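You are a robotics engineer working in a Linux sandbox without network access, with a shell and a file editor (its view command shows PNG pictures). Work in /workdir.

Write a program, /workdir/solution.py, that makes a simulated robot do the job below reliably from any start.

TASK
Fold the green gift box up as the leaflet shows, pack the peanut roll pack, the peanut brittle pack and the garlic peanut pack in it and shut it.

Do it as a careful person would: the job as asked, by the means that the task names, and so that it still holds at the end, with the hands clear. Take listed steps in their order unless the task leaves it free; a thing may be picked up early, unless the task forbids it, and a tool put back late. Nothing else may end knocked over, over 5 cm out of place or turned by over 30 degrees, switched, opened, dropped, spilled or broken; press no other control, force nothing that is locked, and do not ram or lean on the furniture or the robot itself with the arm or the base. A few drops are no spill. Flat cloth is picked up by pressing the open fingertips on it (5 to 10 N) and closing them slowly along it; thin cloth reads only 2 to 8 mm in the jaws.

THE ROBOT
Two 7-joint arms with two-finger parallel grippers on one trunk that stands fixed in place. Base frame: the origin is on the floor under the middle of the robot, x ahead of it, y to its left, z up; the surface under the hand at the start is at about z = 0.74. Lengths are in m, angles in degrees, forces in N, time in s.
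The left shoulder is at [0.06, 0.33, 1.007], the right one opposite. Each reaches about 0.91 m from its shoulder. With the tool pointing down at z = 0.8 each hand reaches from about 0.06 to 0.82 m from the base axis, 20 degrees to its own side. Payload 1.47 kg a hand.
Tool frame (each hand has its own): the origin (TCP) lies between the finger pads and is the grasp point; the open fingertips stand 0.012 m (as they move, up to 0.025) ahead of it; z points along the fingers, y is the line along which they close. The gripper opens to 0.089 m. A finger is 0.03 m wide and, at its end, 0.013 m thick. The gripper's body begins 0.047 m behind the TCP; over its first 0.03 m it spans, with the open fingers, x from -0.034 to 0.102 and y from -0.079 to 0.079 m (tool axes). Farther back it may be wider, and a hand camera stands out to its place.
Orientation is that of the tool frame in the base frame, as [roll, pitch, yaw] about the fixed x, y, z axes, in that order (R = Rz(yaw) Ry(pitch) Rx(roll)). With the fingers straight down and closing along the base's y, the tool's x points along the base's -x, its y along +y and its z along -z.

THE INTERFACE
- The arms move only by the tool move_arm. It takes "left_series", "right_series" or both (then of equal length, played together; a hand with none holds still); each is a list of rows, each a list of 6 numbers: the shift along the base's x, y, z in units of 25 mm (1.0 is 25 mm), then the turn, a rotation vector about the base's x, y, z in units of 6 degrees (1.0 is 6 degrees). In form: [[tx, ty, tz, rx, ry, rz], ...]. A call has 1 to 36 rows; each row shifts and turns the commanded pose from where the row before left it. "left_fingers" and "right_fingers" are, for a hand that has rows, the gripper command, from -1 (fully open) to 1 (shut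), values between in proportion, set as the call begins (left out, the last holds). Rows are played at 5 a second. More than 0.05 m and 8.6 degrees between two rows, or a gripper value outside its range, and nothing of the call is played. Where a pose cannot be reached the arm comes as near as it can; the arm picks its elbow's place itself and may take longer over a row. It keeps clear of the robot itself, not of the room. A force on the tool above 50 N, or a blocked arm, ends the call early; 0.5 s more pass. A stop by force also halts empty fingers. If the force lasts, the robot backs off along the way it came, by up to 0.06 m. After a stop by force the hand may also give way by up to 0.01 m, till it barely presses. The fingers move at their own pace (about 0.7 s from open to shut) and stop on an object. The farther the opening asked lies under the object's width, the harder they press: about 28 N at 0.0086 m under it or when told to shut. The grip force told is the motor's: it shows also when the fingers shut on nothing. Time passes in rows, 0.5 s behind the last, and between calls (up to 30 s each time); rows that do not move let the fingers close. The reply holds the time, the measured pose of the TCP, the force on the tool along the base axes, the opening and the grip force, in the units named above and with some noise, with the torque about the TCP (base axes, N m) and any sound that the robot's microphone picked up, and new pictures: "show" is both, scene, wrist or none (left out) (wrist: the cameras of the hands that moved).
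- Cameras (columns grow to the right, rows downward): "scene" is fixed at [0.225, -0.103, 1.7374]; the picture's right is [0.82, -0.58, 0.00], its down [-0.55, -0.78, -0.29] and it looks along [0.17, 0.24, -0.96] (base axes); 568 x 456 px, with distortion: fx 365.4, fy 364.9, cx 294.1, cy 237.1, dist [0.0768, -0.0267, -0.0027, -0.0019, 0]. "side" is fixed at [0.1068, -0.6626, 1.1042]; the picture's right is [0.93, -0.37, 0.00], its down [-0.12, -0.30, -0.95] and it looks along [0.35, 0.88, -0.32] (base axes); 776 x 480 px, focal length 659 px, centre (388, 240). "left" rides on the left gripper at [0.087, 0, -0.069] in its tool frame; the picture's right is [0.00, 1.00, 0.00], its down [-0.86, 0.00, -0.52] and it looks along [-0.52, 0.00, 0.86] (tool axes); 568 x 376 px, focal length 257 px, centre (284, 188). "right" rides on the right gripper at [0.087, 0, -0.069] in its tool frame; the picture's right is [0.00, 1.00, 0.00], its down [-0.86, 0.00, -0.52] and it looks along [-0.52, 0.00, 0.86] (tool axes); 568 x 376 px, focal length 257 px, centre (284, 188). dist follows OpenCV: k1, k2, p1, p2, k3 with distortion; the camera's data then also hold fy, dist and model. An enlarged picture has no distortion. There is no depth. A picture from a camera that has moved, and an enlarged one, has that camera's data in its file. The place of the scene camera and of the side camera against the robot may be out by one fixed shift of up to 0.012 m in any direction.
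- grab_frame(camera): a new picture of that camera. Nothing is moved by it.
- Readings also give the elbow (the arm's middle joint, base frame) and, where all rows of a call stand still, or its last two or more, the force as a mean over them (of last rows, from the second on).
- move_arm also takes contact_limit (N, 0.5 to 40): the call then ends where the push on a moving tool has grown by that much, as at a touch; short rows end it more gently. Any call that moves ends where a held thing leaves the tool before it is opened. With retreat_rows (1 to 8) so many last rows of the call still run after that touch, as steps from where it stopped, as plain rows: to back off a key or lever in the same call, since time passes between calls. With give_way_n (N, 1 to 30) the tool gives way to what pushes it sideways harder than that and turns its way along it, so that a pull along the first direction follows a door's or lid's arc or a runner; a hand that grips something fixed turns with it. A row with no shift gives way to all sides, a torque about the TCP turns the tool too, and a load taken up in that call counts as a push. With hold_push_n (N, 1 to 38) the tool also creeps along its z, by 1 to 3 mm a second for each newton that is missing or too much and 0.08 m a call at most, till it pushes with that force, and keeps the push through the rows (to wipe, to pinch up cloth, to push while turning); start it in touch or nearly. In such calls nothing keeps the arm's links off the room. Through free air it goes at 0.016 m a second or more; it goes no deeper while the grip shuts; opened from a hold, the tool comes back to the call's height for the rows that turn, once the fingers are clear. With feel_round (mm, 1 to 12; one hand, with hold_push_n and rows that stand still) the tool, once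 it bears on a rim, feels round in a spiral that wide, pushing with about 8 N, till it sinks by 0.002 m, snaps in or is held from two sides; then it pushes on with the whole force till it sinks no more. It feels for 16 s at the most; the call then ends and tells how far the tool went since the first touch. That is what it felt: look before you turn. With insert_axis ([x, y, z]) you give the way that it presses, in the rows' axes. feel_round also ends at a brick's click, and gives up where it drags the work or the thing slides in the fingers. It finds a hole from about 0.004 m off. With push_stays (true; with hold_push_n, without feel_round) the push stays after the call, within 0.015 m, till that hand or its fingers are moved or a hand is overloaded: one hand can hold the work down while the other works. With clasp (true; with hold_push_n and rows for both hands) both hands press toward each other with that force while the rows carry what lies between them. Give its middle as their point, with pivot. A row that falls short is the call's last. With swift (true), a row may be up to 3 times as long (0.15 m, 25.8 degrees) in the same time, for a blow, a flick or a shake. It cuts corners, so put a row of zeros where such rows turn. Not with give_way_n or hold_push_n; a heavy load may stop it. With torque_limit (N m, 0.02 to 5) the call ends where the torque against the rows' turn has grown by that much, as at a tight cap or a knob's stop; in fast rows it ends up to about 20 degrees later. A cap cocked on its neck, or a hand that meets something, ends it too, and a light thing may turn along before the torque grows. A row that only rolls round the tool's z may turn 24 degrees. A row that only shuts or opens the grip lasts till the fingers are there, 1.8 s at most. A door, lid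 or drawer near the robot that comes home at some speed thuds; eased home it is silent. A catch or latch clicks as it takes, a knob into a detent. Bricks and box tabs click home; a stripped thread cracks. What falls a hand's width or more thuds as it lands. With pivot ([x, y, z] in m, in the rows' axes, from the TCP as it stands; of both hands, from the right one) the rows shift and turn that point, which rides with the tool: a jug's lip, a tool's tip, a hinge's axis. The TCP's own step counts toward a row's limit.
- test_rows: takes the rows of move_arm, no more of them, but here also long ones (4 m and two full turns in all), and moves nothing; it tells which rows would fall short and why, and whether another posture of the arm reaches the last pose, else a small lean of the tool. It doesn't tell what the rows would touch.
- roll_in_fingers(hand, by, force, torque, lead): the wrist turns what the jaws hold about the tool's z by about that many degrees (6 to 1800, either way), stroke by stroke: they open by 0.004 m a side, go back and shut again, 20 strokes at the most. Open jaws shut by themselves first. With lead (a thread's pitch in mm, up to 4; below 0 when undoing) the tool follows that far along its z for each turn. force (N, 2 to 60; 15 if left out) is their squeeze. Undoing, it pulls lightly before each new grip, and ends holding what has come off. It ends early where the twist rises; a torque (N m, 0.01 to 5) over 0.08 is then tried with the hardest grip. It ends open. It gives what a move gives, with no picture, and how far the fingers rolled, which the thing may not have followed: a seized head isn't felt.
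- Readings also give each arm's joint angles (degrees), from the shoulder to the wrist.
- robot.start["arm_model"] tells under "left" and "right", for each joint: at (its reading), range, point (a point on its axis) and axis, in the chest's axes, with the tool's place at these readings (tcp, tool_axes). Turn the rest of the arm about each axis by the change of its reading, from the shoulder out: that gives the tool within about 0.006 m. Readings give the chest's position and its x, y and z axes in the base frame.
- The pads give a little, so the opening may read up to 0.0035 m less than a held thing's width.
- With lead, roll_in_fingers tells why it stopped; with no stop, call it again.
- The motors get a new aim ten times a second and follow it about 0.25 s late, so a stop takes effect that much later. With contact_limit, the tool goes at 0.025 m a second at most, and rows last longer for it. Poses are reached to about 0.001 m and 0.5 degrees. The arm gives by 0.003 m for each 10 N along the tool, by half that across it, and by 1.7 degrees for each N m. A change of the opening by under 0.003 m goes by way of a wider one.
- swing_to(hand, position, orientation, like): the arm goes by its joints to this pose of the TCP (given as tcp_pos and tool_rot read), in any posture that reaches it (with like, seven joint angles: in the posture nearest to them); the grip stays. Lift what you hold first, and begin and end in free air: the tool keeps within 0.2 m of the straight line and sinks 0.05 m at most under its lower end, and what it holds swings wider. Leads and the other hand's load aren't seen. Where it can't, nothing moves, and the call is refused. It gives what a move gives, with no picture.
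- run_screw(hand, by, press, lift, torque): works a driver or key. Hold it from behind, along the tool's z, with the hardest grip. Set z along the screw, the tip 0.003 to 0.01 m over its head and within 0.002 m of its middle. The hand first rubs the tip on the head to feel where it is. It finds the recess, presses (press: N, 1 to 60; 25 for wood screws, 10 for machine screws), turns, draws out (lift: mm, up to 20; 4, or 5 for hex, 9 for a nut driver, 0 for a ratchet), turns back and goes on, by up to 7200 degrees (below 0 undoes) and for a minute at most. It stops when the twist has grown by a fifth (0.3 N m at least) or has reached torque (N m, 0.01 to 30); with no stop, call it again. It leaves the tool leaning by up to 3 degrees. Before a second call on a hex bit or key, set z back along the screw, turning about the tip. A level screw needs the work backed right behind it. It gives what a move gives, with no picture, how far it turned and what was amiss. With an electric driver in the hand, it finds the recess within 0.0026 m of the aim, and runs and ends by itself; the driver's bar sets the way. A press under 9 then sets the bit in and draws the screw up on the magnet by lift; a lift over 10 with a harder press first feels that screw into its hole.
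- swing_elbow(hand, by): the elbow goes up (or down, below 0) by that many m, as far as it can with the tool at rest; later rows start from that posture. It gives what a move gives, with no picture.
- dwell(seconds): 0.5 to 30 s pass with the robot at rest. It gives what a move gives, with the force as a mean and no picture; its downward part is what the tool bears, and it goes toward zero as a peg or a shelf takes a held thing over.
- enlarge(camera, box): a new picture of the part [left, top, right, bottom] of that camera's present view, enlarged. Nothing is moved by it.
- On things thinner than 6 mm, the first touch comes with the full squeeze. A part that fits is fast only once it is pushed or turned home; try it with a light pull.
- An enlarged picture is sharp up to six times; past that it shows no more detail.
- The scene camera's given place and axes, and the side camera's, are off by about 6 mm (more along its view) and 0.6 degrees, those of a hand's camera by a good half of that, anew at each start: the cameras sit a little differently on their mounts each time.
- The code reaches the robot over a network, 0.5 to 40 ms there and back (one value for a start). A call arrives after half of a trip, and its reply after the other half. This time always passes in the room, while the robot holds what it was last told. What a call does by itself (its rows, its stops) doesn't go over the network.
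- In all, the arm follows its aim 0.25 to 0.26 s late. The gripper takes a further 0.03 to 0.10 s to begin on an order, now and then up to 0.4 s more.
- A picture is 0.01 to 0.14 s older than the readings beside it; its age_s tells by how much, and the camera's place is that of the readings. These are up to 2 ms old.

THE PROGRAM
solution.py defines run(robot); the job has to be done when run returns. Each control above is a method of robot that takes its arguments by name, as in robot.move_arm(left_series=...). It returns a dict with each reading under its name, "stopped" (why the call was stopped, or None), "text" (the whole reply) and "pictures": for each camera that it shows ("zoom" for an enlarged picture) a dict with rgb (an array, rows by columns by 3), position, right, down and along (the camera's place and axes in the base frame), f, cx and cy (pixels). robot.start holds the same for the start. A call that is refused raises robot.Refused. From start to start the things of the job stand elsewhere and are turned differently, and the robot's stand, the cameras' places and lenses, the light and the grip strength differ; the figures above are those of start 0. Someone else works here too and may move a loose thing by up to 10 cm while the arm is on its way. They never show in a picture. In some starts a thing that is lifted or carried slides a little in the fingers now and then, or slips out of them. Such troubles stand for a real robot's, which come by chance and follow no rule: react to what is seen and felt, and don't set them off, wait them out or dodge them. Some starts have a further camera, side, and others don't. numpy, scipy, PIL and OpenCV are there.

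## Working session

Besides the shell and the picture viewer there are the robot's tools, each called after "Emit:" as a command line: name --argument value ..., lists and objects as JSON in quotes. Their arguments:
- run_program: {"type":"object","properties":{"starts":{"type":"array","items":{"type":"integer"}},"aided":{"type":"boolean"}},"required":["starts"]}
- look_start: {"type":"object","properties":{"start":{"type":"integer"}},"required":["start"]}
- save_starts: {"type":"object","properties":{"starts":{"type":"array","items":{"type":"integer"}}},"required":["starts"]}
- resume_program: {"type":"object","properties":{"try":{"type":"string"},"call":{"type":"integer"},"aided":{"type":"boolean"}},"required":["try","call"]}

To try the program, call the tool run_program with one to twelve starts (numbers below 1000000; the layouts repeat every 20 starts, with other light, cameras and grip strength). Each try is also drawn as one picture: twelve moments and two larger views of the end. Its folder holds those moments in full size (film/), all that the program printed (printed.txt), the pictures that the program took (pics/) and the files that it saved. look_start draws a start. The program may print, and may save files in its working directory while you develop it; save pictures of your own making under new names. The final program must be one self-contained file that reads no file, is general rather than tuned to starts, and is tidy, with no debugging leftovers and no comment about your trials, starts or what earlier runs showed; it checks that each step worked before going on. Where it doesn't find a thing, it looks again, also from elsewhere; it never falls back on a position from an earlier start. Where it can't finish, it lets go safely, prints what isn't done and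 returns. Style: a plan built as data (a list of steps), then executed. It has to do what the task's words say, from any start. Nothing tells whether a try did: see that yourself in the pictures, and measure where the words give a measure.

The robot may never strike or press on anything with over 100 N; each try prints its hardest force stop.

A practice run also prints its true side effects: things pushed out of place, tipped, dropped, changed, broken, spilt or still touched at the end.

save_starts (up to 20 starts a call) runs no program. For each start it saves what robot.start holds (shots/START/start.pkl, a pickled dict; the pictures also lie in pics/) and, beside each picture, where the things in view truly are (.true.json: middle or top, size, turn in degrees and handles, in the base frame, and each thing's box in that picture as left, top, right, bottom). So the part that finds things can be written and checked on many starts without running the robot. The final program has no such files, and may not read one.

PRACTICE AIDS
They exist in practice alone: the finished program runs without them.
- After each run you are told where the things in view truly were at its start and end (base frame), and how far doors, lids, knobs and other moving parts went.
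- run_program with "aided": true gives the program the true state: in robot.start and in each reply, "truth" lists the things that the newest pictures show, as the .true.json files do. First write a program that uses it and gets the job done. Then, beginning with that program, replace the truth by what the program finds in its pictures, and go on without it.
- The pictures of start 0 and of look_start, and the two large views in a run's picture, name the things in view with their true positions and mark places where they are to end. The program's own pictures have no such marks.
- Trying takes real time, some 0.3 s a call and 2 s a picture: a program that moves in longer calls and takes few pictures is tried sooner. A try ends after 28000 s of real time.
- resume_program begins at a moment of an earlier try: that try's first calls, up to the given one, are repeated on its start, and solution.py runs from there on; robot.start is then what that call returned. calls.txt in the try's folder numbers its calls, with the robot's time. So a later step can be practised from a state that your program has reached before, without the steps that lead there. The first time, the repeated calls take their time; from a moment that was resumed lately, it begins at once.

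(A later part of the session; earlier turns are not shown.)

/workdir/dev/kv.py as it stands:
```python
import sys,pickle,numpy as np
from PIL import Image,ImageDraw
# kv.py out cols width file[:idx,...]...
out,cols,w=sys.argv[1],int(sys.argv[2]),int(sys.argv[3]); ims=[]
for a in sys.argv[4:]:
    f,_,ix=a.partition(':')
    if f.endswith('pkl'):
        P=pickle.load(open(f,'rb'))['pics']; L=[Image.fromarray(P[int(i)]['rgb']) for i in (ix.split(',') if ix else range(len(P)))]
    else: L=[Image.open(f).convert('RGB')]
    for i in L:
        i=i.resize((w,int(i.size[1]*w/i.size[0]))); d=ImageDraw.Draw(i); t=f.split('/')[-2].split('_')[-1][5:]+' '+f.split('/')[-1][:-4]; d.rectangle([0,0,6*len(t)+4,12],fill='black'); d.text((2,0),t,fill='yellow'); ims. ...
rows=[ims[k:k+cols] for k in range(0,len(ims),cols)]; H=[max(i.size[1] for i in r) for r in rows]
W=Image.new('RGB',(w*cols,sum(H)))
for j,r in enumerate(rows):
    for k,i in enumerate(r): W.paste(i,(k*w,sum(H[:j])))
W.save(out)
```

Emit:
run_program --starts '[5,8,17]' --aided true

```text
start 5: the program ran to its end; ended at 277 s after 162 calls; force stops 0; side effects: none; picture: runs/046_start5/film.png
truly, at the start (base frame, m): green gift box middle [0.468, 0.118, 0.741], turned -73.0 degrees; peanut roll pack middle [0.457, -0.369, 0.754], turned -22.0 degrees; green gift box inside top [0.472, 0.119, 0.742], turned -73.0 degrees; peanut brittle pack middle [0.491, -0.294, 0.754], turned -25.0 degrees; garlic peanut pack middle [0.524, -0.219, 0.754], turned -28.0 degrees; green gift box front wall middle [0.39, 0.095, 0.741], turned to 0.0 degrees (shut 90.0, open 0.0); green gift box left outer wall middle [0.433, 0.235, 0.741], turned to -0.0 degrees (shut 90.0, open 0.0); green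 gift box back wall middle [0.547, 0.141, 0.741], turned to -0.0 degrees (shut 90.0, open 0.0); green gift box left front ear middle [0.358, 0.205, 0.741], turned to -0.0 degrees (shut 90.0, open 0.0); green gift box left wall top middle [0.424, 0.265, 0.741], turned to 0.0 degrees (shut 90.0, open 0.0); green gift box left back ear middle [0.512, 0.251, 0.741], turned to 0.0 degrees (shut 90.0, open 0.0); green gift box right outer wall middle [0.503, 0.001, 0.741], turned to -0.0 degrees (shut 90.0, open 0.0); green gift box right front ear middle [0.423, -0.014, 0.741], turned to -0.0 degrees (shut 90.0, open 0.0); green gift box left inner wall middle [0.416, 0.294, 0.741], turned to 0.0 degrees (shut 90.0, open 0.0); snack tray middle [0.491, -0.294, 0.746], turned -24.0 degrees; green gift box right back ear middle [0.577, 0.031, 0.741], turned to 0.0 degrees (shut 90.0, open 0.0)
truly, at the end (base frame, m): green gift box middle [0.487, 0.101, 0.741], turned -80.0 degrees; peanut roll pack middle [0.457, -0.369, 0.754], turned -22.0 degrees; green gift box inside top [0.491, 0.102, 0.742], turned -80.0 degrees; peanut brittle pack middle [0.491, -0.294, 0.754], turned -25.0 degrees; garlic peanut pack middle [0.524, -0.219, 0.754], turned -28.0 degrees; green gift box tuck flap middle [0.593, 0.12, 0.919], turned to 6.2 degrees (shut 90.0, open 0.0); green gift box left lid wing middle [0.557, 0.222, 0.845], turned to 0.2 degrees (shut 90.0, open 0.0); green gift box right lid wing middle [0.594, 0.012, 0.845], turned to 0.1 degrees (shut 90.0, open 0.0); green gift box lid middle [0.575, 0.117, 0.844], turned to 6.8 degrees (shut 90.0, open 0.0); green gift box right front ear middle [0.446, -0.022, 0.767], turned to -0.9 degrees (shut 90.0, open 0.0); green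 gift box left back ear middle [0.512, 0.205, 0.774], turned to 72.6 degrees (shut 90.0, open 0.0); green gift box left front ear middle [0.406, 0.203, 0.767], turned to -0.9 degrees (shut 90.0, open 0.0); green gift box left wall top middle [0.46, 0.252, 0.741], turned to 0.0 degrees (shut 90.0, open 0.0); green gift box left outer wall middle [0.465, 0.222, 0.741], turned to 0.1 degrees (shut 90.0, open 0.0); green gift box front wall middle [0.426, 0.091, 0.768], turned to 73.7 degrees (shut 90.0, open 0.0); green gift box left inner wall middle [0.455, 0.282, 0.741], turned to 0.0 degrees (shut 90.0, open 0.0)
truly, parts that move: green gift box front wall turns from 90 (shut) to 0 (open) degrees: 0 at the start, 0 to 147.9 on the way, 73.7 at the end; green gift box left outer wall turns from 90 (shut) to 0 (open) degrees: -0 at the start, -0 to 0.5 on the way, 0.1 at the end; green gift box back wall turns from 90 (shut) to 0 (open) degrees: -0 at the start, -0.1 to 149.2 on the way, 67.4 at the end; green gift box left front ear turns from 90 (shut) to 0 (open) degrees: -0 at the start, -8.2 to -0 on the way, -0.9 at the end; green gift box left wall top turns from 90 (shut) to 0 (open) degrees: 0 at the start, 0 to 0.1 on the way, 0 at the end; green gift box left back ear turns from 90 (shut) to 0 (open) degrees: 0 at the start, -11.2 to 144.5 on the way, 72.6 at the end; green gift box right outer wall turns from 90 (shut) to 0 (open) degrees: -0 at the start, -2.3 to 0.1 on the way, 0 at the end; green gift box right front ear turns from 90 (shut) to 0 (open) degrees: -0 at the start, -8.2 to -0 on the way, -0.9 at the end
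 pose is now the measured one
 > 87 swing back=62 front=74 lid=7 tuck=7 | off -0.5 1.8 yaw -0.2 | F [-1  0 -1] [ 0  0 -1]
   !! 95 stopped in row 4 (right hand): the held thing left the tool; the commanded pose is now the measured one
   reset left [ -24.  -27.   24.  126.   25.   77. -168.]
 > 103 back back=77 front=74 lid=8 tuck=6 | off 0.5 -2.8 yaw 0.9 | F [ 0  0 -1] [0 0 0]
   carry None [  0.48   0.1  -80.  ]
 > 116 place B back=75 lid=7 tuck=6 | off -0.0 0.1 yaw 0.0 | F [-1  0  1] [-1  0  1]
   !! 123 left hand out of reach, approached as far as the arm can: row 5 (row 5: the arm would meet the robot's body; short by 0.008 m and 1.0 degrees)
  HALT left ears a pose is out of reach [-207.  -83.   95.] [27.  4.  5.] [0. 1. 1.] [ 1. -2. 12.] [-141.   98.   82.  166.  -68.   60. -152.] [-100.  -47.  130.  105.   71.   54. -108.]
 > 125 halt back=67 front=74 LBE=73 lid=7 | off 0.4 0.5 yaw 0.2 | F [0 1 1] [ 1 -2 12]
   !! 126 stopped in row 1 (right hand): the held thing left the tool; the commanded pose is now the measured one
   reset right [ -33.  -20.   56.  114.   30.   70. -146.]
 > 134 left ears back=71 front=74 LBE=73 lid=7 tuck=6 | off -0.3 3.9 yaw -0.2 | F [ 0 -1  0] [0 0 0]
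   !! 138 left hand out of reach, approached as far as the arm can: row 4 (row 4: the arm would meet the robot's body; short by 0.007 m and 1.0 degrees)
  HALT left ears a pose is out of reach [-208.  -85.  100.] [27.  3.  5.] [0. 1. 0.] [ 2. -2. 11.] [-140.   91.   85.  167.  -63.   54. -154.] [ -4.  45.  45. 109. -24.  30. -50.]
 > 140 halt back=67 front=74 LBE=73 lid=7 | off 0.1 0.2 yaw -0.0 | F [0 1 0] [ 2 -2 11]
   !! 142 stopped in row 3 (right hand): the held thing left the tool; the commanded pose is now the measured one
 > 148 left ears back=71 front=74 LBE=73 lid=7 tuck=6 | off 0.1 1.5 yaw 0.3 | F [ 1 -1  0] [0 0 0]
   !! 152 left hand out of reach, approached as far as the arm can: row 4 (row 4: the arm would meet the robot's body; short by 0.011 m and 2.0 degrees)
  HALT left ears a pose is out of reach [-208.  -82.  102.] [26.  3.  5.] [-1. -1. -0.] [ 2. -3. 12.] [-138.   84.   88.  167.  -58.   48. -156.] [ -2.  45.  44. 109. -21.  30. -53.]
 > 154 halt back=67 front=74 LBE=73 lid=7 | off -0.2 0.4 yaw 0.2 | F [-1 -1  0] [ 2 -3 12]
   !! 155 stopped in row 1 (right hand): the held thing left the tool; the commanded pose is now the measured one
 > 162 left ears back=71 front=74 LBE=73 lid=7 tuck=6 | off 0.2 1.4 yaw 0.2 | F [-1  0  0] [0 0 0]
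GIVE UP left ears 162

start 8: the program ran to its end; ended at 373 s after 204 calls; force stops 0; side effects: gb goods was pushed out of place; picture: runs/046_start8/film.png
truly, at the start (base frame, m): green gift box middle [0.563, 0.14, 0.741], turned -26.0 degrees; peanut roll pack middle [0.61, -0.249, 0.754], turned 152.0 degrees; green gift box inside top [0.564, 0.144, 0.742], turned -26.0 degrees; peanut brittle pack middle [0.569, -0.32, 0.754], turned 149.0 degrees; garlic peanut pack middle [0.527, -0.391, 0.754], turned 146.0 degrees; green gift box left front ear middle [0.425, 0.118, 0.741], turned to -0.0 degrees (shut 90.0, open 0.0); green gift box left outer wall middle [0.453, 0.194, 0.741], turned to -0.0 degrees (shut 90.0, open 0.0); green gift box left wall top middle [0.426, 0.207, 0.741], turned to 0.0 degrees (shut 90.0, open 0.0); green gift box left inner wall middle [0.398, 0.221, 0.741], turned to 0.0 degrees (shut 90.0, open 0.0); green gift box front wall middle [0.527, 0.067, 0.741], turned to 0.0 degrees (shut 90.0, open 0.0); green gift box left back ear middle [0.496, 0.263, 0.741], turned to 0.0 degrees (shut 90.0, open 0.0); snack tray middle [0.569, -0.32, 0.746], turned 150.0 degrees; green gift box back wall middle [0.599, 0.214, 0.741], turned to -0.0 degrees (shut 90.0, open 0.0); green gift box left lid wing middle [0.54, 0.334, 0.741], turned to 0.0 degrees (shut 90.0, open 0.0); green gift box right front ear middle [0.63, 0.017, 0.741], turned to -0.0 degrees (shut 90.0, open 0.0); green gift box lid middle [0.635, 0.286, 0.741], turned to -0.0 degrees (shut 90.0, open 0.0)
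truly, at the end (base frame, m): green gift box middle [0.502, 0.01, 0.741], turned -90.0 degrees; peanut roll pack middle [0.545, -0.284, 0.754], turned 167.0 degrees; green gift box inside top [0.506, 0.01, 0.742], turned -90.0 degrees; peanut brittle pack middle [0.523, -0.363, 0.754], turned 164.0 degrees; garlic peanut pack middle [0.501, -0.442, 0.754], turned 161.0 degrees; green gift box right lid wing middle [0.602, -0.097, 0.842], turned to 0.1 degrees (shut 90.0, open 0.0); green gift box left lid wing middle [0.603, 0.115, 0.842], turned to 0.2 degrees (shut 90.0, open 0.0); green gift box tuck flap middle [0.632, 0.009, 0.912], turned to 4.0 degrees (shut 90.0, open 0.0); green gift box left front ear middle [0.461, 0.106, 0.774], turned to 77.2 degrees (shut 90.0, open 0.0); green gift box right front ear middle [0.46, -0.087, 0.774], turned to 76.3 degrees (shut 90.0, open 0.0); green gift box lid middle [0.602, 0.009, 0.84], turned to 0.6 degrees (shut 90.0, open 0.0); green gift box right back ear middle [0.546, -0.088, 0.775], turned to 74.6 degrees (shut 90.0, open 0.0); green gift box left back ear middle [0.547, 0.107, 0.775], turned to 73.9 degrees (shut 90.0, open 0.0); green gift box right wall top middle [0.501, -0.143, 0.741], turned to 0.1 degrees (shut 90.0, open 0.0); green gift box left wall top middle [0.503, 0.162, 0.741], turned to 0.2 degrees (shut 90.0, open 0.0); green gift box right outer wall middle [0.502, -0.112, 0.741], turned to 0.0 degrees (shut 90.0, open 0.0)
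truly, parts that move: green gift box left front ear turns from 90 (shut) to 0 (open) degrees: -0 at the start, -8.4 to 152.8 on the way, 77.2 at the end; green gift box left outer wall turns from 90 (shut) to 0 (open) degrees: -0 at the start, -2.1 to 0.1 on the way, 0 at the end; green gift box left wall top turns from 90 (shut) to 0 (open) degrees: 0 at the start, 0 to 0.2 on the way, 0.2 at the end; green gift box left inner wall turns from 90 (shut) to 0 (open) degrees: 0 at the start, 0 to 0 on the way, -0 at the end; green gift box front wall turns from 90 (shut) to 0 (open) degrees: 0 at the start, 0 to 147.9 on the way, 69.5 at the end; green gift box left back ear turns from 90 (shut) to 0 (open) degrees: 0 at the start, -10.2 to 146.5 on the way, 73.9 at the end; green gift box back wall turns from 90 (shut) to 0 (open) degrees: -0 at the start, -0 to 148.5 on the way, 65 at the end; green gift box left lid wing turns from 90 (shut) to 0 (open) degrees: 0 at the start, 0 to 0.2 on the way, 0.2 at the end
ch [-39.   4. 185.] [187.   1.  -0.] [ 0.  1. -1.] [-2. -2.  9.] [-108.   16.  152.  137.  -18.   48.  133.] [-128.  -72.  123.   56.   60.   89.   18.]
 > 92 halt back=107 front=74 lid=4 | off 0.0 0.0 yaw 0.0 | F [ 0  1 -1] [-2 -2  9]
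   !! 94 stopped in row 4 (right hand): the held thing left the tool; the commanded pose is now the measured one
 > 100 back back=62 front=74 | off 24.5 -85.9 yaw 14.3 | F [ 0  0 -1] [1 0 0]
   !! 108 stopped in row 4 (right hand): the held thing left the tool; the commanded pose is now the measured one
 > 115 back back=76 front=74 tuck=4 | off 0.8 -6.6 yaw 1.7 | F [0 0 0] [0 0 0]
   carry None [  0.5    0.01 -90.  ]
 > 129 place B back=69 tuck=4 | off 0.9 -1.0 yaw 0.0 | F [ 1 -1  0] [0 0 0]
   !! 139 stopped in row 4 (right hand): the held thing left the tool; the commanded pose is now the measured one
 > 147 left ears back=65 LBE=74 LFE=77 tuck=4 | off -0.2 2.2 yaw -1.0 | F [0 0 0] [0 0 0]
   !! 157 stopped in row 4 (left hand): the held thing left the tool; the commanded pose is now the measured one
 > 165 right ears back=65 LBE=74 LFE=77 RBE=75 RFE=76 tuck=4 | off -0.3 0.8 yaw 1.0 | F [ 0  0 -1] [ 0  1 -1]
  HALT right flap a finger does not stand on the bare table [-240.   -1.    1.] [237.   3.  11.] [-1. -2.  3.] [  2. -11.  37.] [-51.  37.  62. 129. -53.  45. -42.] [-40.  28.  53. 129. -40.  40. -48.]
 > 171 halt LBE=74 LFE=77 RBE=75 RFE=76 | off -0.0 0.3 yaw -0.3 | F [-1 -2  3] [  2 -11  37]
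   reset right [ -34.  -21.   46.  118.   29.   73. -157.]
 > 179 right flap back=65 LBE=74 LFE=77 RBE=75 RFE=76 tuck=4 | off 0.0 0.0 yaw 0.0 | F [0 0 0] [1 1 0]
  HALT right flap a finger does not stand on the bare table [-238.   -1.    0.] [237.   2.  11.] [-1. -1.  4.] [  6. -10.  39.] [-50.  36.  61. 129. -51.  44. -43.] [-40.  29.  54. 129. -40.  40. -47.]
 > 184 halt LBE=74 LFE=77 RBE=75 RFE=76 | off -0.0 0.3 yaw -0.3 | F [-1 -1  4] [  6 -10  39]
 > 191 right flap back=65 LBE=74 LFE=77 RBE=75 RFE=76 tuck=4 | off 0.0 0.0 yaw 0.0 | F [-1  0  0] [-1  0  0]
  HALT right flap a finger does not stand on the bare table [-238.   -1.    0.] [238.   3.  11.] [-2. -1.  4.] [ 5. -8. 38.] [-49.  35.  60. 129. -50.  44. -43.] [-40.  28.  53. 129. -40.  40. -48.]
 > 196 halt LBE=74 LFE=77 RBE=75 RFE=76 | off -0.0 0.3 yaw -0.3 | F [-2 -1  4] [ 5 -8 38]
   reset right [ -34.  -21.   45.  118.   30.   72. -157.]
 > 204 right flap back=65 LBE=74 LFE=77 RBE=75 RFE=76 tuck=4 | off -0.0 0.3 yaw -0.3 | F [ 0 -1  0] [1 0 0]
GIVE UP right flap 204

start 17: the program ran to its end; ended at 380 s after 218 calls; force stops 3, the hardest at 64 N; side effects: none; picture: runs/046_start17/film.png
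truly, at the start (base frame, m): green gift box middle [0.363, 0.29, 0.741], turned -78.0 degrees; peanut roll pack middle [0.455, -0.16, 0.754], turned -3.0 degrees; green gift box inside top [0.367, 0.291, 0.742], turned -78.0 degrees; peanut brittle pack middle [0.463, -0.079, 0.754], turned -6.0 degrees; garlic peanut pack middle [0.471, 0.003, 0.754], turned -9.0 degrees; green gift box back wall middle [0.443, 0.307, 0.741], turned to -0.0 degrees (shut 90.0, open 0.0); green gift box lid middle [0.522, 0.323, 0.741], turned to -0.0 degrees (shut 90.0, open 0.0); green gift box left back ear middle [0.419, 0.418, 0.741], turned to 0.0 degrees (shut 90.0, open 0.0); green gift box right back ear middle [0.465, 0.195, 0.741], turned to 0.0 degrees (shut 90.0, open 0.0); green gift box left lid wing middle [0.502, 0.427, 0.741], turned to 0.0 degrees (shut 90.0, open 0.0); green gift box left outer wall middle [0.338, 0.41, 0.741], turned to -0.0 degrees (shut 90.0, open 0.0); green gift box right lid wing middle [0.545, 0.219, 0.741], turned to 0.0 degrees (shut 90.0, open 0.0); snack tray middle [0.463, -0.079, 0.746], turned -5.0 degrees; green gift box right outer wall middle [0.388, 0.171, 0.741], turned to -0.0 degrees (shut 90.0, open 0.0); green gift box front wall middle [0.283, 0.274, 0.741], turned to 0.0 degrees (shut 90.0, open 0.0); green gift box tuck flap middle [0.599, 0.339, 0.741], turned to -0.0 degrees (shut 90.0, open 0.0)
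truly, at the end (base frame, m): green gift box middle [0.539, 0.268, 0.741], turned -86.0 degrees; peanut roll pack middle [0.454, -0.158, 0.754], turned -4.0 degrees; green gift box inside top [0.543, 0.269, 0.742], turned -86.0 degrees; peanut brittle pack middle [0.462, -0.076, 0.754], turned -7.0 degrees; garlic peanut pack middle [0.464, 0.023, 0.754], turned -14.0 degrees; green gift box tuck flap middle [0.669, 0.278, 0.911], turned to 6.4 degrees (shut 90.0, open 0.0); green gift box left lid wing middle [0.632, 0.382, 0.841], turned to 0.1 degrees (shut 90.0, open 0.0); green gift box lid middle [0.639, 0.276, 0.84], turned to 0.5 degrees (shut 90.0, open 0.0); green gift box left front ear middle [0.491, 0.362, 0.774], turned to 74.8 degrees (shut 90.0, open 0.0); green gift box right lid wing middle [0.647, 0.17, 0.841], turned to 0.1 degrees (shut 90.0, open 0.0); green gift box left back ear middle [0.576, 0.369, 0.775], turned to 74.3 degrees (shut 90.0, open 0.0); green gift box right front ear middle [0.485, 0.15, 0.766], turned to -0.9 degrees (shut 90.0, open 0.0); green gift box front wall middle [0.477, 0.264, 0.768], turned to 71.9 degrees (shut 90.0, open 0.0); green gift box right inner wall middle [0.552, 0.086, 0.741], turned to 0.0 degrees (shut 90.0, open 0.0); green gift box right back ear middle [0.59, 0.176, 0.775], turned to 76.4 degrees (shut 90.0, open 0.0); green gift box left outer wall middle [0.53, 0.39, 0.741], turned to 0.0 degrees (shut 90.0, open 0.0)
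truly, parts that move: green gift box back wall turns from 90 (shut) to 0 (open) degrees: -0 at the start, -0.1 to 150.9 on the way, 64.3 at the end; green gift box lid turns from 90 (shut) to 0 (open) degrees: -0 at the start, -0 to 8 on the way, 0.5 at the end; green gift box left back ear turns from 90 (shut) to 0 (open) degrees: 0 at the start, -12.9 to 147.3 on the way, 74.3 at the end; green gift box right back ear turns from 90 (shut) to 0 (open) degrees: 0 at the start, -13 to 151.5 on the way, 76.4 at the end; green gift box left lid wing turns from 90 (shut) to 0 (open) degrees: 0 at the start, 0 to 0.1 on the way, 0.1 at the end; green gift box left outer wall turns from 90 (shut) to 0 (open) degrees: -0 at the start, -0 to 0.2 on the way, 0 at the end; green gift box right lid wing turns from 90 (shut) to 0 (open) degrees: 0 at the start, 0 to 0.1 on the way, 0.1 at the end; green gift box right outer wall turns from 90 (shut) to 0 (open) degrees: -0 at the start, -0.9 to 0.6 on the way, 0 at the end
0.1 -6.5 yaw 2.3 | F [ 0 -2  1] [0 0 1]
   carry None [  0.51   0.31 -85.  ]
 > 145 place B back=72 front=75 LBE=-3 tuck=6 | off -3.1 2.0 yaw -0.2 | F [-1  0  0] [ 0 -1  0]
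   carry None [  0.53   0.27 -85.  ]
 > 158 place B back=71 front=74 LBE=-3 tuck=6 | off -0.8 2.4 yaw -0.6 | F [0 0 0] [0 0 0]
 > 175 left ears back=66 front=72 LBE=74 LFE=75 tuck=6 | off 1.0 -0.4 yaw -0.1 | F [ 0 -1  0] [ 0 -1  0]
   !! 183 stopped in row 6 (right hand): the force on the tool passed its limit at 51 N (the readings are from after the stop); the commanded pose is now the measured one
  HALT right ears stopped in row 6 (right hand): the force on the tool passed its limit at 51 N (the readings are from after the stop); the commanded pose is now the measured one [-27.   3.   6.] [164. -83.  21.] [-0. -2.  5.] [-0. -0.  3.] [-69.  48.  65. 126. -39.  39. -65.] [  -7.   45.   44.  132.  -20.  -16. -144.]
 > 185 halt back=64 front=72 LBE=74 LFE=75 | off 1.3 1.3 yaw 0.2 | F [ 0 -2  5] [0 0 3]
 > 192 right ears back=65 front=72 LBE=74 LFE=75 RBE=76 tuck=6 | off 2.5 5.0 yaw -0.3 | F [0 0 0] [-1  0  0]
   !! 197 stopped in row 8 (right hand): the force on the tool passed its limit at 50 N (the readings are from after the stop); the commanded pose is now the measured one
  HALT right ears stopped in row 8 (right hand): the force on the tool passed its limit at 50 N (the readings are from after the stop); the commanded pose is now the measured one [-26.   2.   6.] [143. -91.  11.] [-0. -2.  5.] [-1.  0.  4.] [-68.  48.  64. 125. -38.  39. -66.] [  -1.   46.   40.  129.  -22.  -18. -139.]
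 > 199 halt back=64 front=72 LBE=74 LFE=75 | off -0.1 0.8 yaw 0.3 | F [ 0 -2  5] [-1  0  4]
 > 205 right ears back=64 front=72 LBE=74 LFE=75 RBE=76 tuck=6 | off -0.1 0.8 yaw 0.3 | F [1 0 0] [ 1  1 -1]
   !! 210 stopped in row 7 (right hand): the force on the tool passed its limit at 64 N (the readings are from after the stop); the commanded pose is now the measured one
  HALT right ears stopped in row 7 (right hand): the force on the tool passed its limit at 64 N (the readings are from after the stop); the commanded pose is now the measured one [-29.   5.   5.] [155. -83.  19.] [ 1. -1.  3.] [0. 0. 0.] [-67.  48.  64. 125. -37.  39. -66.] [  -4.   45.   41.  128.  -28.  -15. -136.]
 > 212 halt back=64 front=72 LBE=74 LFE=75 | off 0.1 0.8 yaw -0.0 | F [ 1 -1  3] [0 0 0]
 > 218 right ears back=65 front=72 LBE=74 LFE=75 RBE=76 tuck=6 | off 0.1 0.7 yaw -0.2 | F [-1  0  0] [0 1 0]
GIVE UP right ears 218
```

```bash
cd /workdir; grep -v 'left the tool' runs/046_start8/printed.txt | head -12 | cut -c1-250; echo; grep -v 'left the tool' runs/046_start17/printed.txt | head -22 | cut -c1-230; python3 dev/kv.py v/m.png 3 480 runs/046_start8/p092*.jpg runs/046_start8/k100*.pkl:1,2 runs/046_start17/p185*.jpg runs/046_start17/s185*.jpg runs/046_start17/s212*.jpg
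```

```text
   carry 0 [  0.47   0.12 -50.  ]
   reset right [ -16.  -14.   46.  114.   22.   66. -137.]
 > 24 place A  | off 0.9 1.4 yaw 0.4 | F [0 1 0] [-1 -1  0]
  . 33 arc60 front=55 | F [0.6 8.8 0.2] [  1.1 -10.6  10.1] [ 24.  268.8   0.2] [ 28.2 -84.5  46.7]
 > 45 front front=75 | off -1.4 1.2 yaw 0.1 | F [0 1 0] [0 0 0]
  . 55 arc60 front=93 tuck=58 | F [-2.1  6.2  6.3] [ 1.4 -6.8  5.5] [ 25.9 245.   43.8] [ 28.9 -53.1  -0.2]
 > 67 tuck up front=75 | off -0.6 9.5 yaw 0.6 | F [0 0 1] [ 0  0 -1]
   !! 76 left hand out of reach, approached as far as the arm can: row 2 (row 2: the arm would meet the other arm; short by 0.007 m and 2.0 degrees)
  HALT swing a pose is out of reach [-44. -67. 127.] [187.   0.  -0.] [ 1. -1.  2.] [-0. -1.  9.] [-112.   10.  153.  142.  -32.   49.   14.] [-120.  -64.  124.   77.   66.   77.   44.]
 > 78 halt back=134 front=75 lid=8 tuck=-30 | off 0.1 0.9 yaw 0.2 | F [ 1 -1  2] [ 0 -1  9]
   !! 80 left hand out of reach, approached as far as the arm can: row 1 (row 1: the arm would meet the other arm; short by 0.009 m and 0.0 degrees) | stopped in row 2 (right hand): the held thing left the too
   !! 81 left hand out of reach, approached as far as the arm can: row 1 (row 1: the arm would meet the other arm; short by 0.006 m and 0.0 degrees)

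   carry 0 [  0.45   0.25 -45.  ]
   reset right [ -95.    0.  138.  105.    8.   63. -120.]
 > 24 place A  | off -0.7 0.7 yaw 0.0 | F [0 1 1] [0 0 0]
   carry 0 [  0.46   0.22 -45.  ]
 > 38 place A  | off -0.7 2.1 yaw 0.0 | F [1 0 0] [0 0 0]
  . 47 arc60 front=58 | F [-0.  10.3 -0.5] [ -0.1 -10.9  12.7] [ 25.  271.9   0.3] [ 28.3 -79.7  47.8]
 > 59 front front=76 | off -0.7 0.7 yaw 0.0 | F [-1  0  1] [0 1 0]
  HALT tuck up a finger does not stand on the bare table [ 30. 293.   1.] [ 28. -97.   1.] [-2. -1.  4.] [0. 0. 1.] [ -45.   60.   54.   84.  -55.   61. -114.] [ 21.  46.  38.  96. -34.  52.  28.]
 > 66 halt front=76 | off 0.0 0.0 yaw 0.0 | F [-2 -1  4] [0 0 1]
 > 74 tuck up front=76 | off -0.0 -0.0 yaw 0.0 | F [0 0 0] [0 0 0]
  . 85 arc60 front=93 tuck=59 | F [-2.6  8.7  9.7] [ 0.9 -9.1  7.5] [ 28.2 244.4  44.2] [ 26.9 -52.6  -0.2]
 > 97 tuck up front=76 | off -0.7 10.2 yaw 0.7 | F [ 0 -1  0] [0 0 0]
   reset left [ -14.  -23.    2.  125.   16.   77. -176.]
 > 117 swing back=64 front=76 tuck=7 | off -0.3 1.7 yaw -0.2 | F [0 1 0] [0 0 0]
   reset right [ -28.    0.   72.  105.    8.   63. -119.]
 > 132 back back=77 front=76 LBE=-3 tuck=6 | off -0.1 -6.5 yaw 2.3 | F [ 0 -2  1] [0 0 1]
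   carry None [  0.51   0.31 -85.  ]
 > 145 place B back=72 front=75 LBE=-3 tuck=6 | off -3.1 2.0 yaw -0.2 | F [-1  0  0] [ 0 -1  0]
   carry None [  0.53   0.27 -85.  ]
 > 158 place B back=71 front=74 LBE=-3 tuck=6 | off -0.8 2.4 yaw -0.6 | F [0 0 0] [0 0 0]
 > 175 left ears back=66 front=72 LBE=74 LFE=75 tuck=6 | off 1.0 -0.4 yaw -0.1 | F [ 0 -1  0] [ 0 -1  0]
   !! 183 stopped in row 6 (right hand): the force on the tool passed its limit at 51 N (the readings are from after the stop); the commanded pose is now the measured oneTraceback (most recent call last):
  File "/workdir/dev/kv.py", line 9, in <module>
    else: L=[Image.open(f).convert('RGB')]
             ~~~~~~~~~~^^^
    fp = builtins.open(filename, "rb")
FileNotFoundError: [Errno 2] No such file or directory: 'runs/046_start8/p092*.jpg'
```

View /workdir/v/m.png

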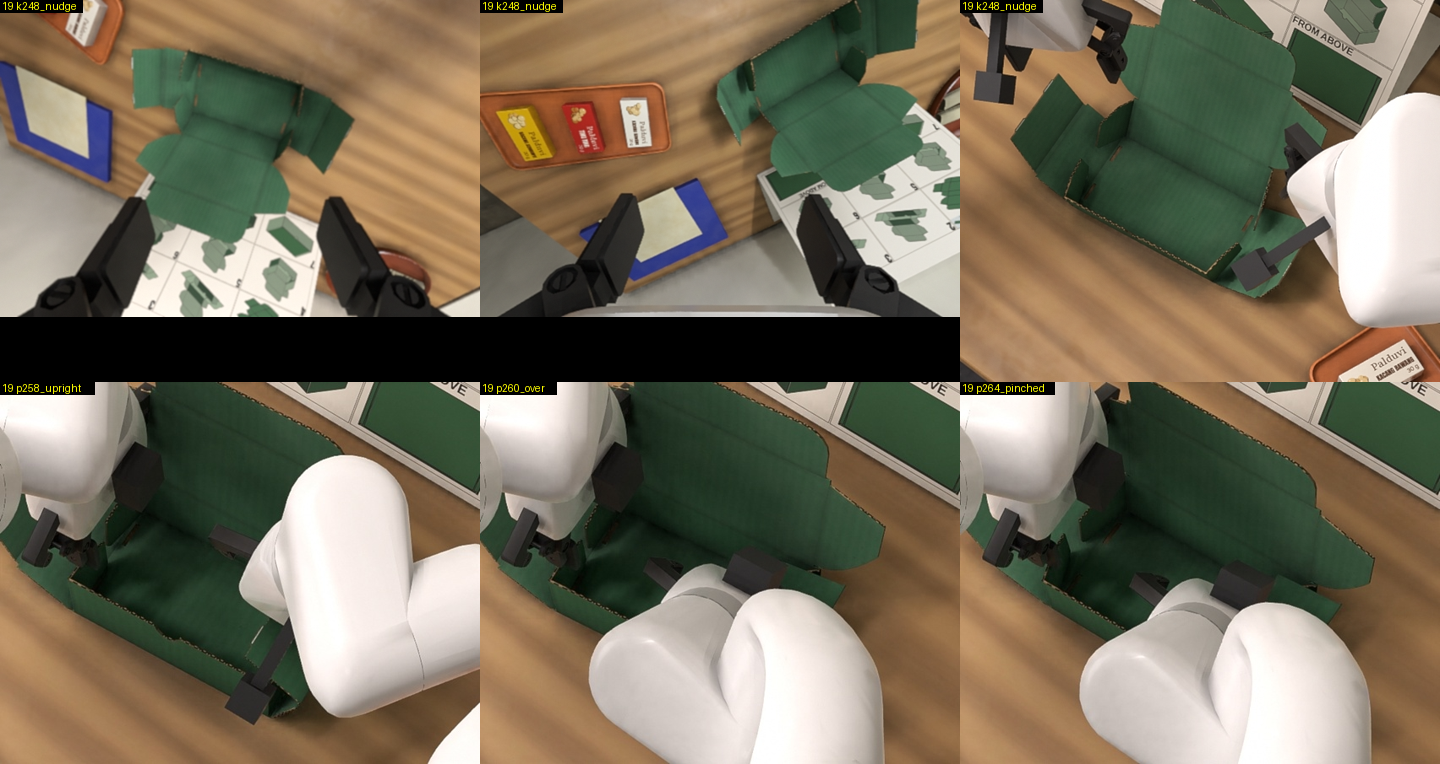

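```bash
cd /workdir; grep -v 'left the tool' runs/046_start8/printed.txt | sed -n 13,19p | cut -c1-250; rm v/m.png; python3 dev/kv.py v/m.png 3 480 runs/046_start8/p09*halt.jpg runs/046_start8/k100*.pkl:1,2 runs/046_start17/p18*halt.jpg runs/046_start17/s18*halt.jpg runs/046_start17/s21*halt.jpg
```

```text
 > 86 swing back=62 front=74 | off 36.0 -99.6 yaw 35.9 | F [-1 -1  0] [1 0 0]
   !! 90 left hand out of reach, approached as far as the arm can: row 25 (row 25: the arm would meet the other arm; short by 0.014 m and 0.0 degrees)
  HALT back a pose is out of reach [-39.   4. 185.] [187.   1.  -0.] [ 0.  1. -1.] [-2. -2.  9.] [-108.   16.  152.  137.  -18.   48.  133.] [-128.  -72.  123.   56.   60.   89.   18.]
 > 92 halt back=107 front=74 lid=4 | off 0.0 0.0 yaw 0.0 | F [ 0  1 -1] [-2 -2  9]
 > 100 back back=62 front=74 | off 24.5 -85.9 yaw 14.3 | F [ 0  0 -1] [1 0 0]
 > 115 back back=76 front=74 tuck=4 | off 0.8 -6.6 yaw 1.7 | F [0 0 0] [0 0 0]
   carry None [  0.5    0.01 -90.  ]Traceback (most recent call last):
  File "/workdir/dev/kv.py", line 8, in <module>
    P=pickle.load(open(f,'rb'))['pics']; L=[Image.fromarray(P[int(i)]['rgb']) for i in (ix.split(',') if ix else range(len(P)))]
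                  ~~~~^^^^^^^^
FileNotFoundError: [Errno 2] No such file or directory: 'runs/046_start8/k100*.pkl'
```

View /workdir/v/m.png

```text
The path /workdir/v/m.png does not exist. Please provide a valid path.
```

```bash
cd /workdir; sed -i "s/    f,_,ix=a.partition(':')/    f,_,ix=a.partition(':'); f=(sorted(glob.glob(f)) or [None])[0]\n    if f is None: print('missing',a); continue/; s/^import sys,pickle/import sys,glob,pickle/" dev/kv.py; python3 dev/kv.py v/m.png 3 480 runs/046_start8/p09*halt.jpg runs/046_start8/k100*.pkl:1,2 runs/046_start17/p18*halt.jpg runs/046_start17/s18*halt.jpg runs/046_start17/s21*halt.jpg
```

```text
(no output)
```

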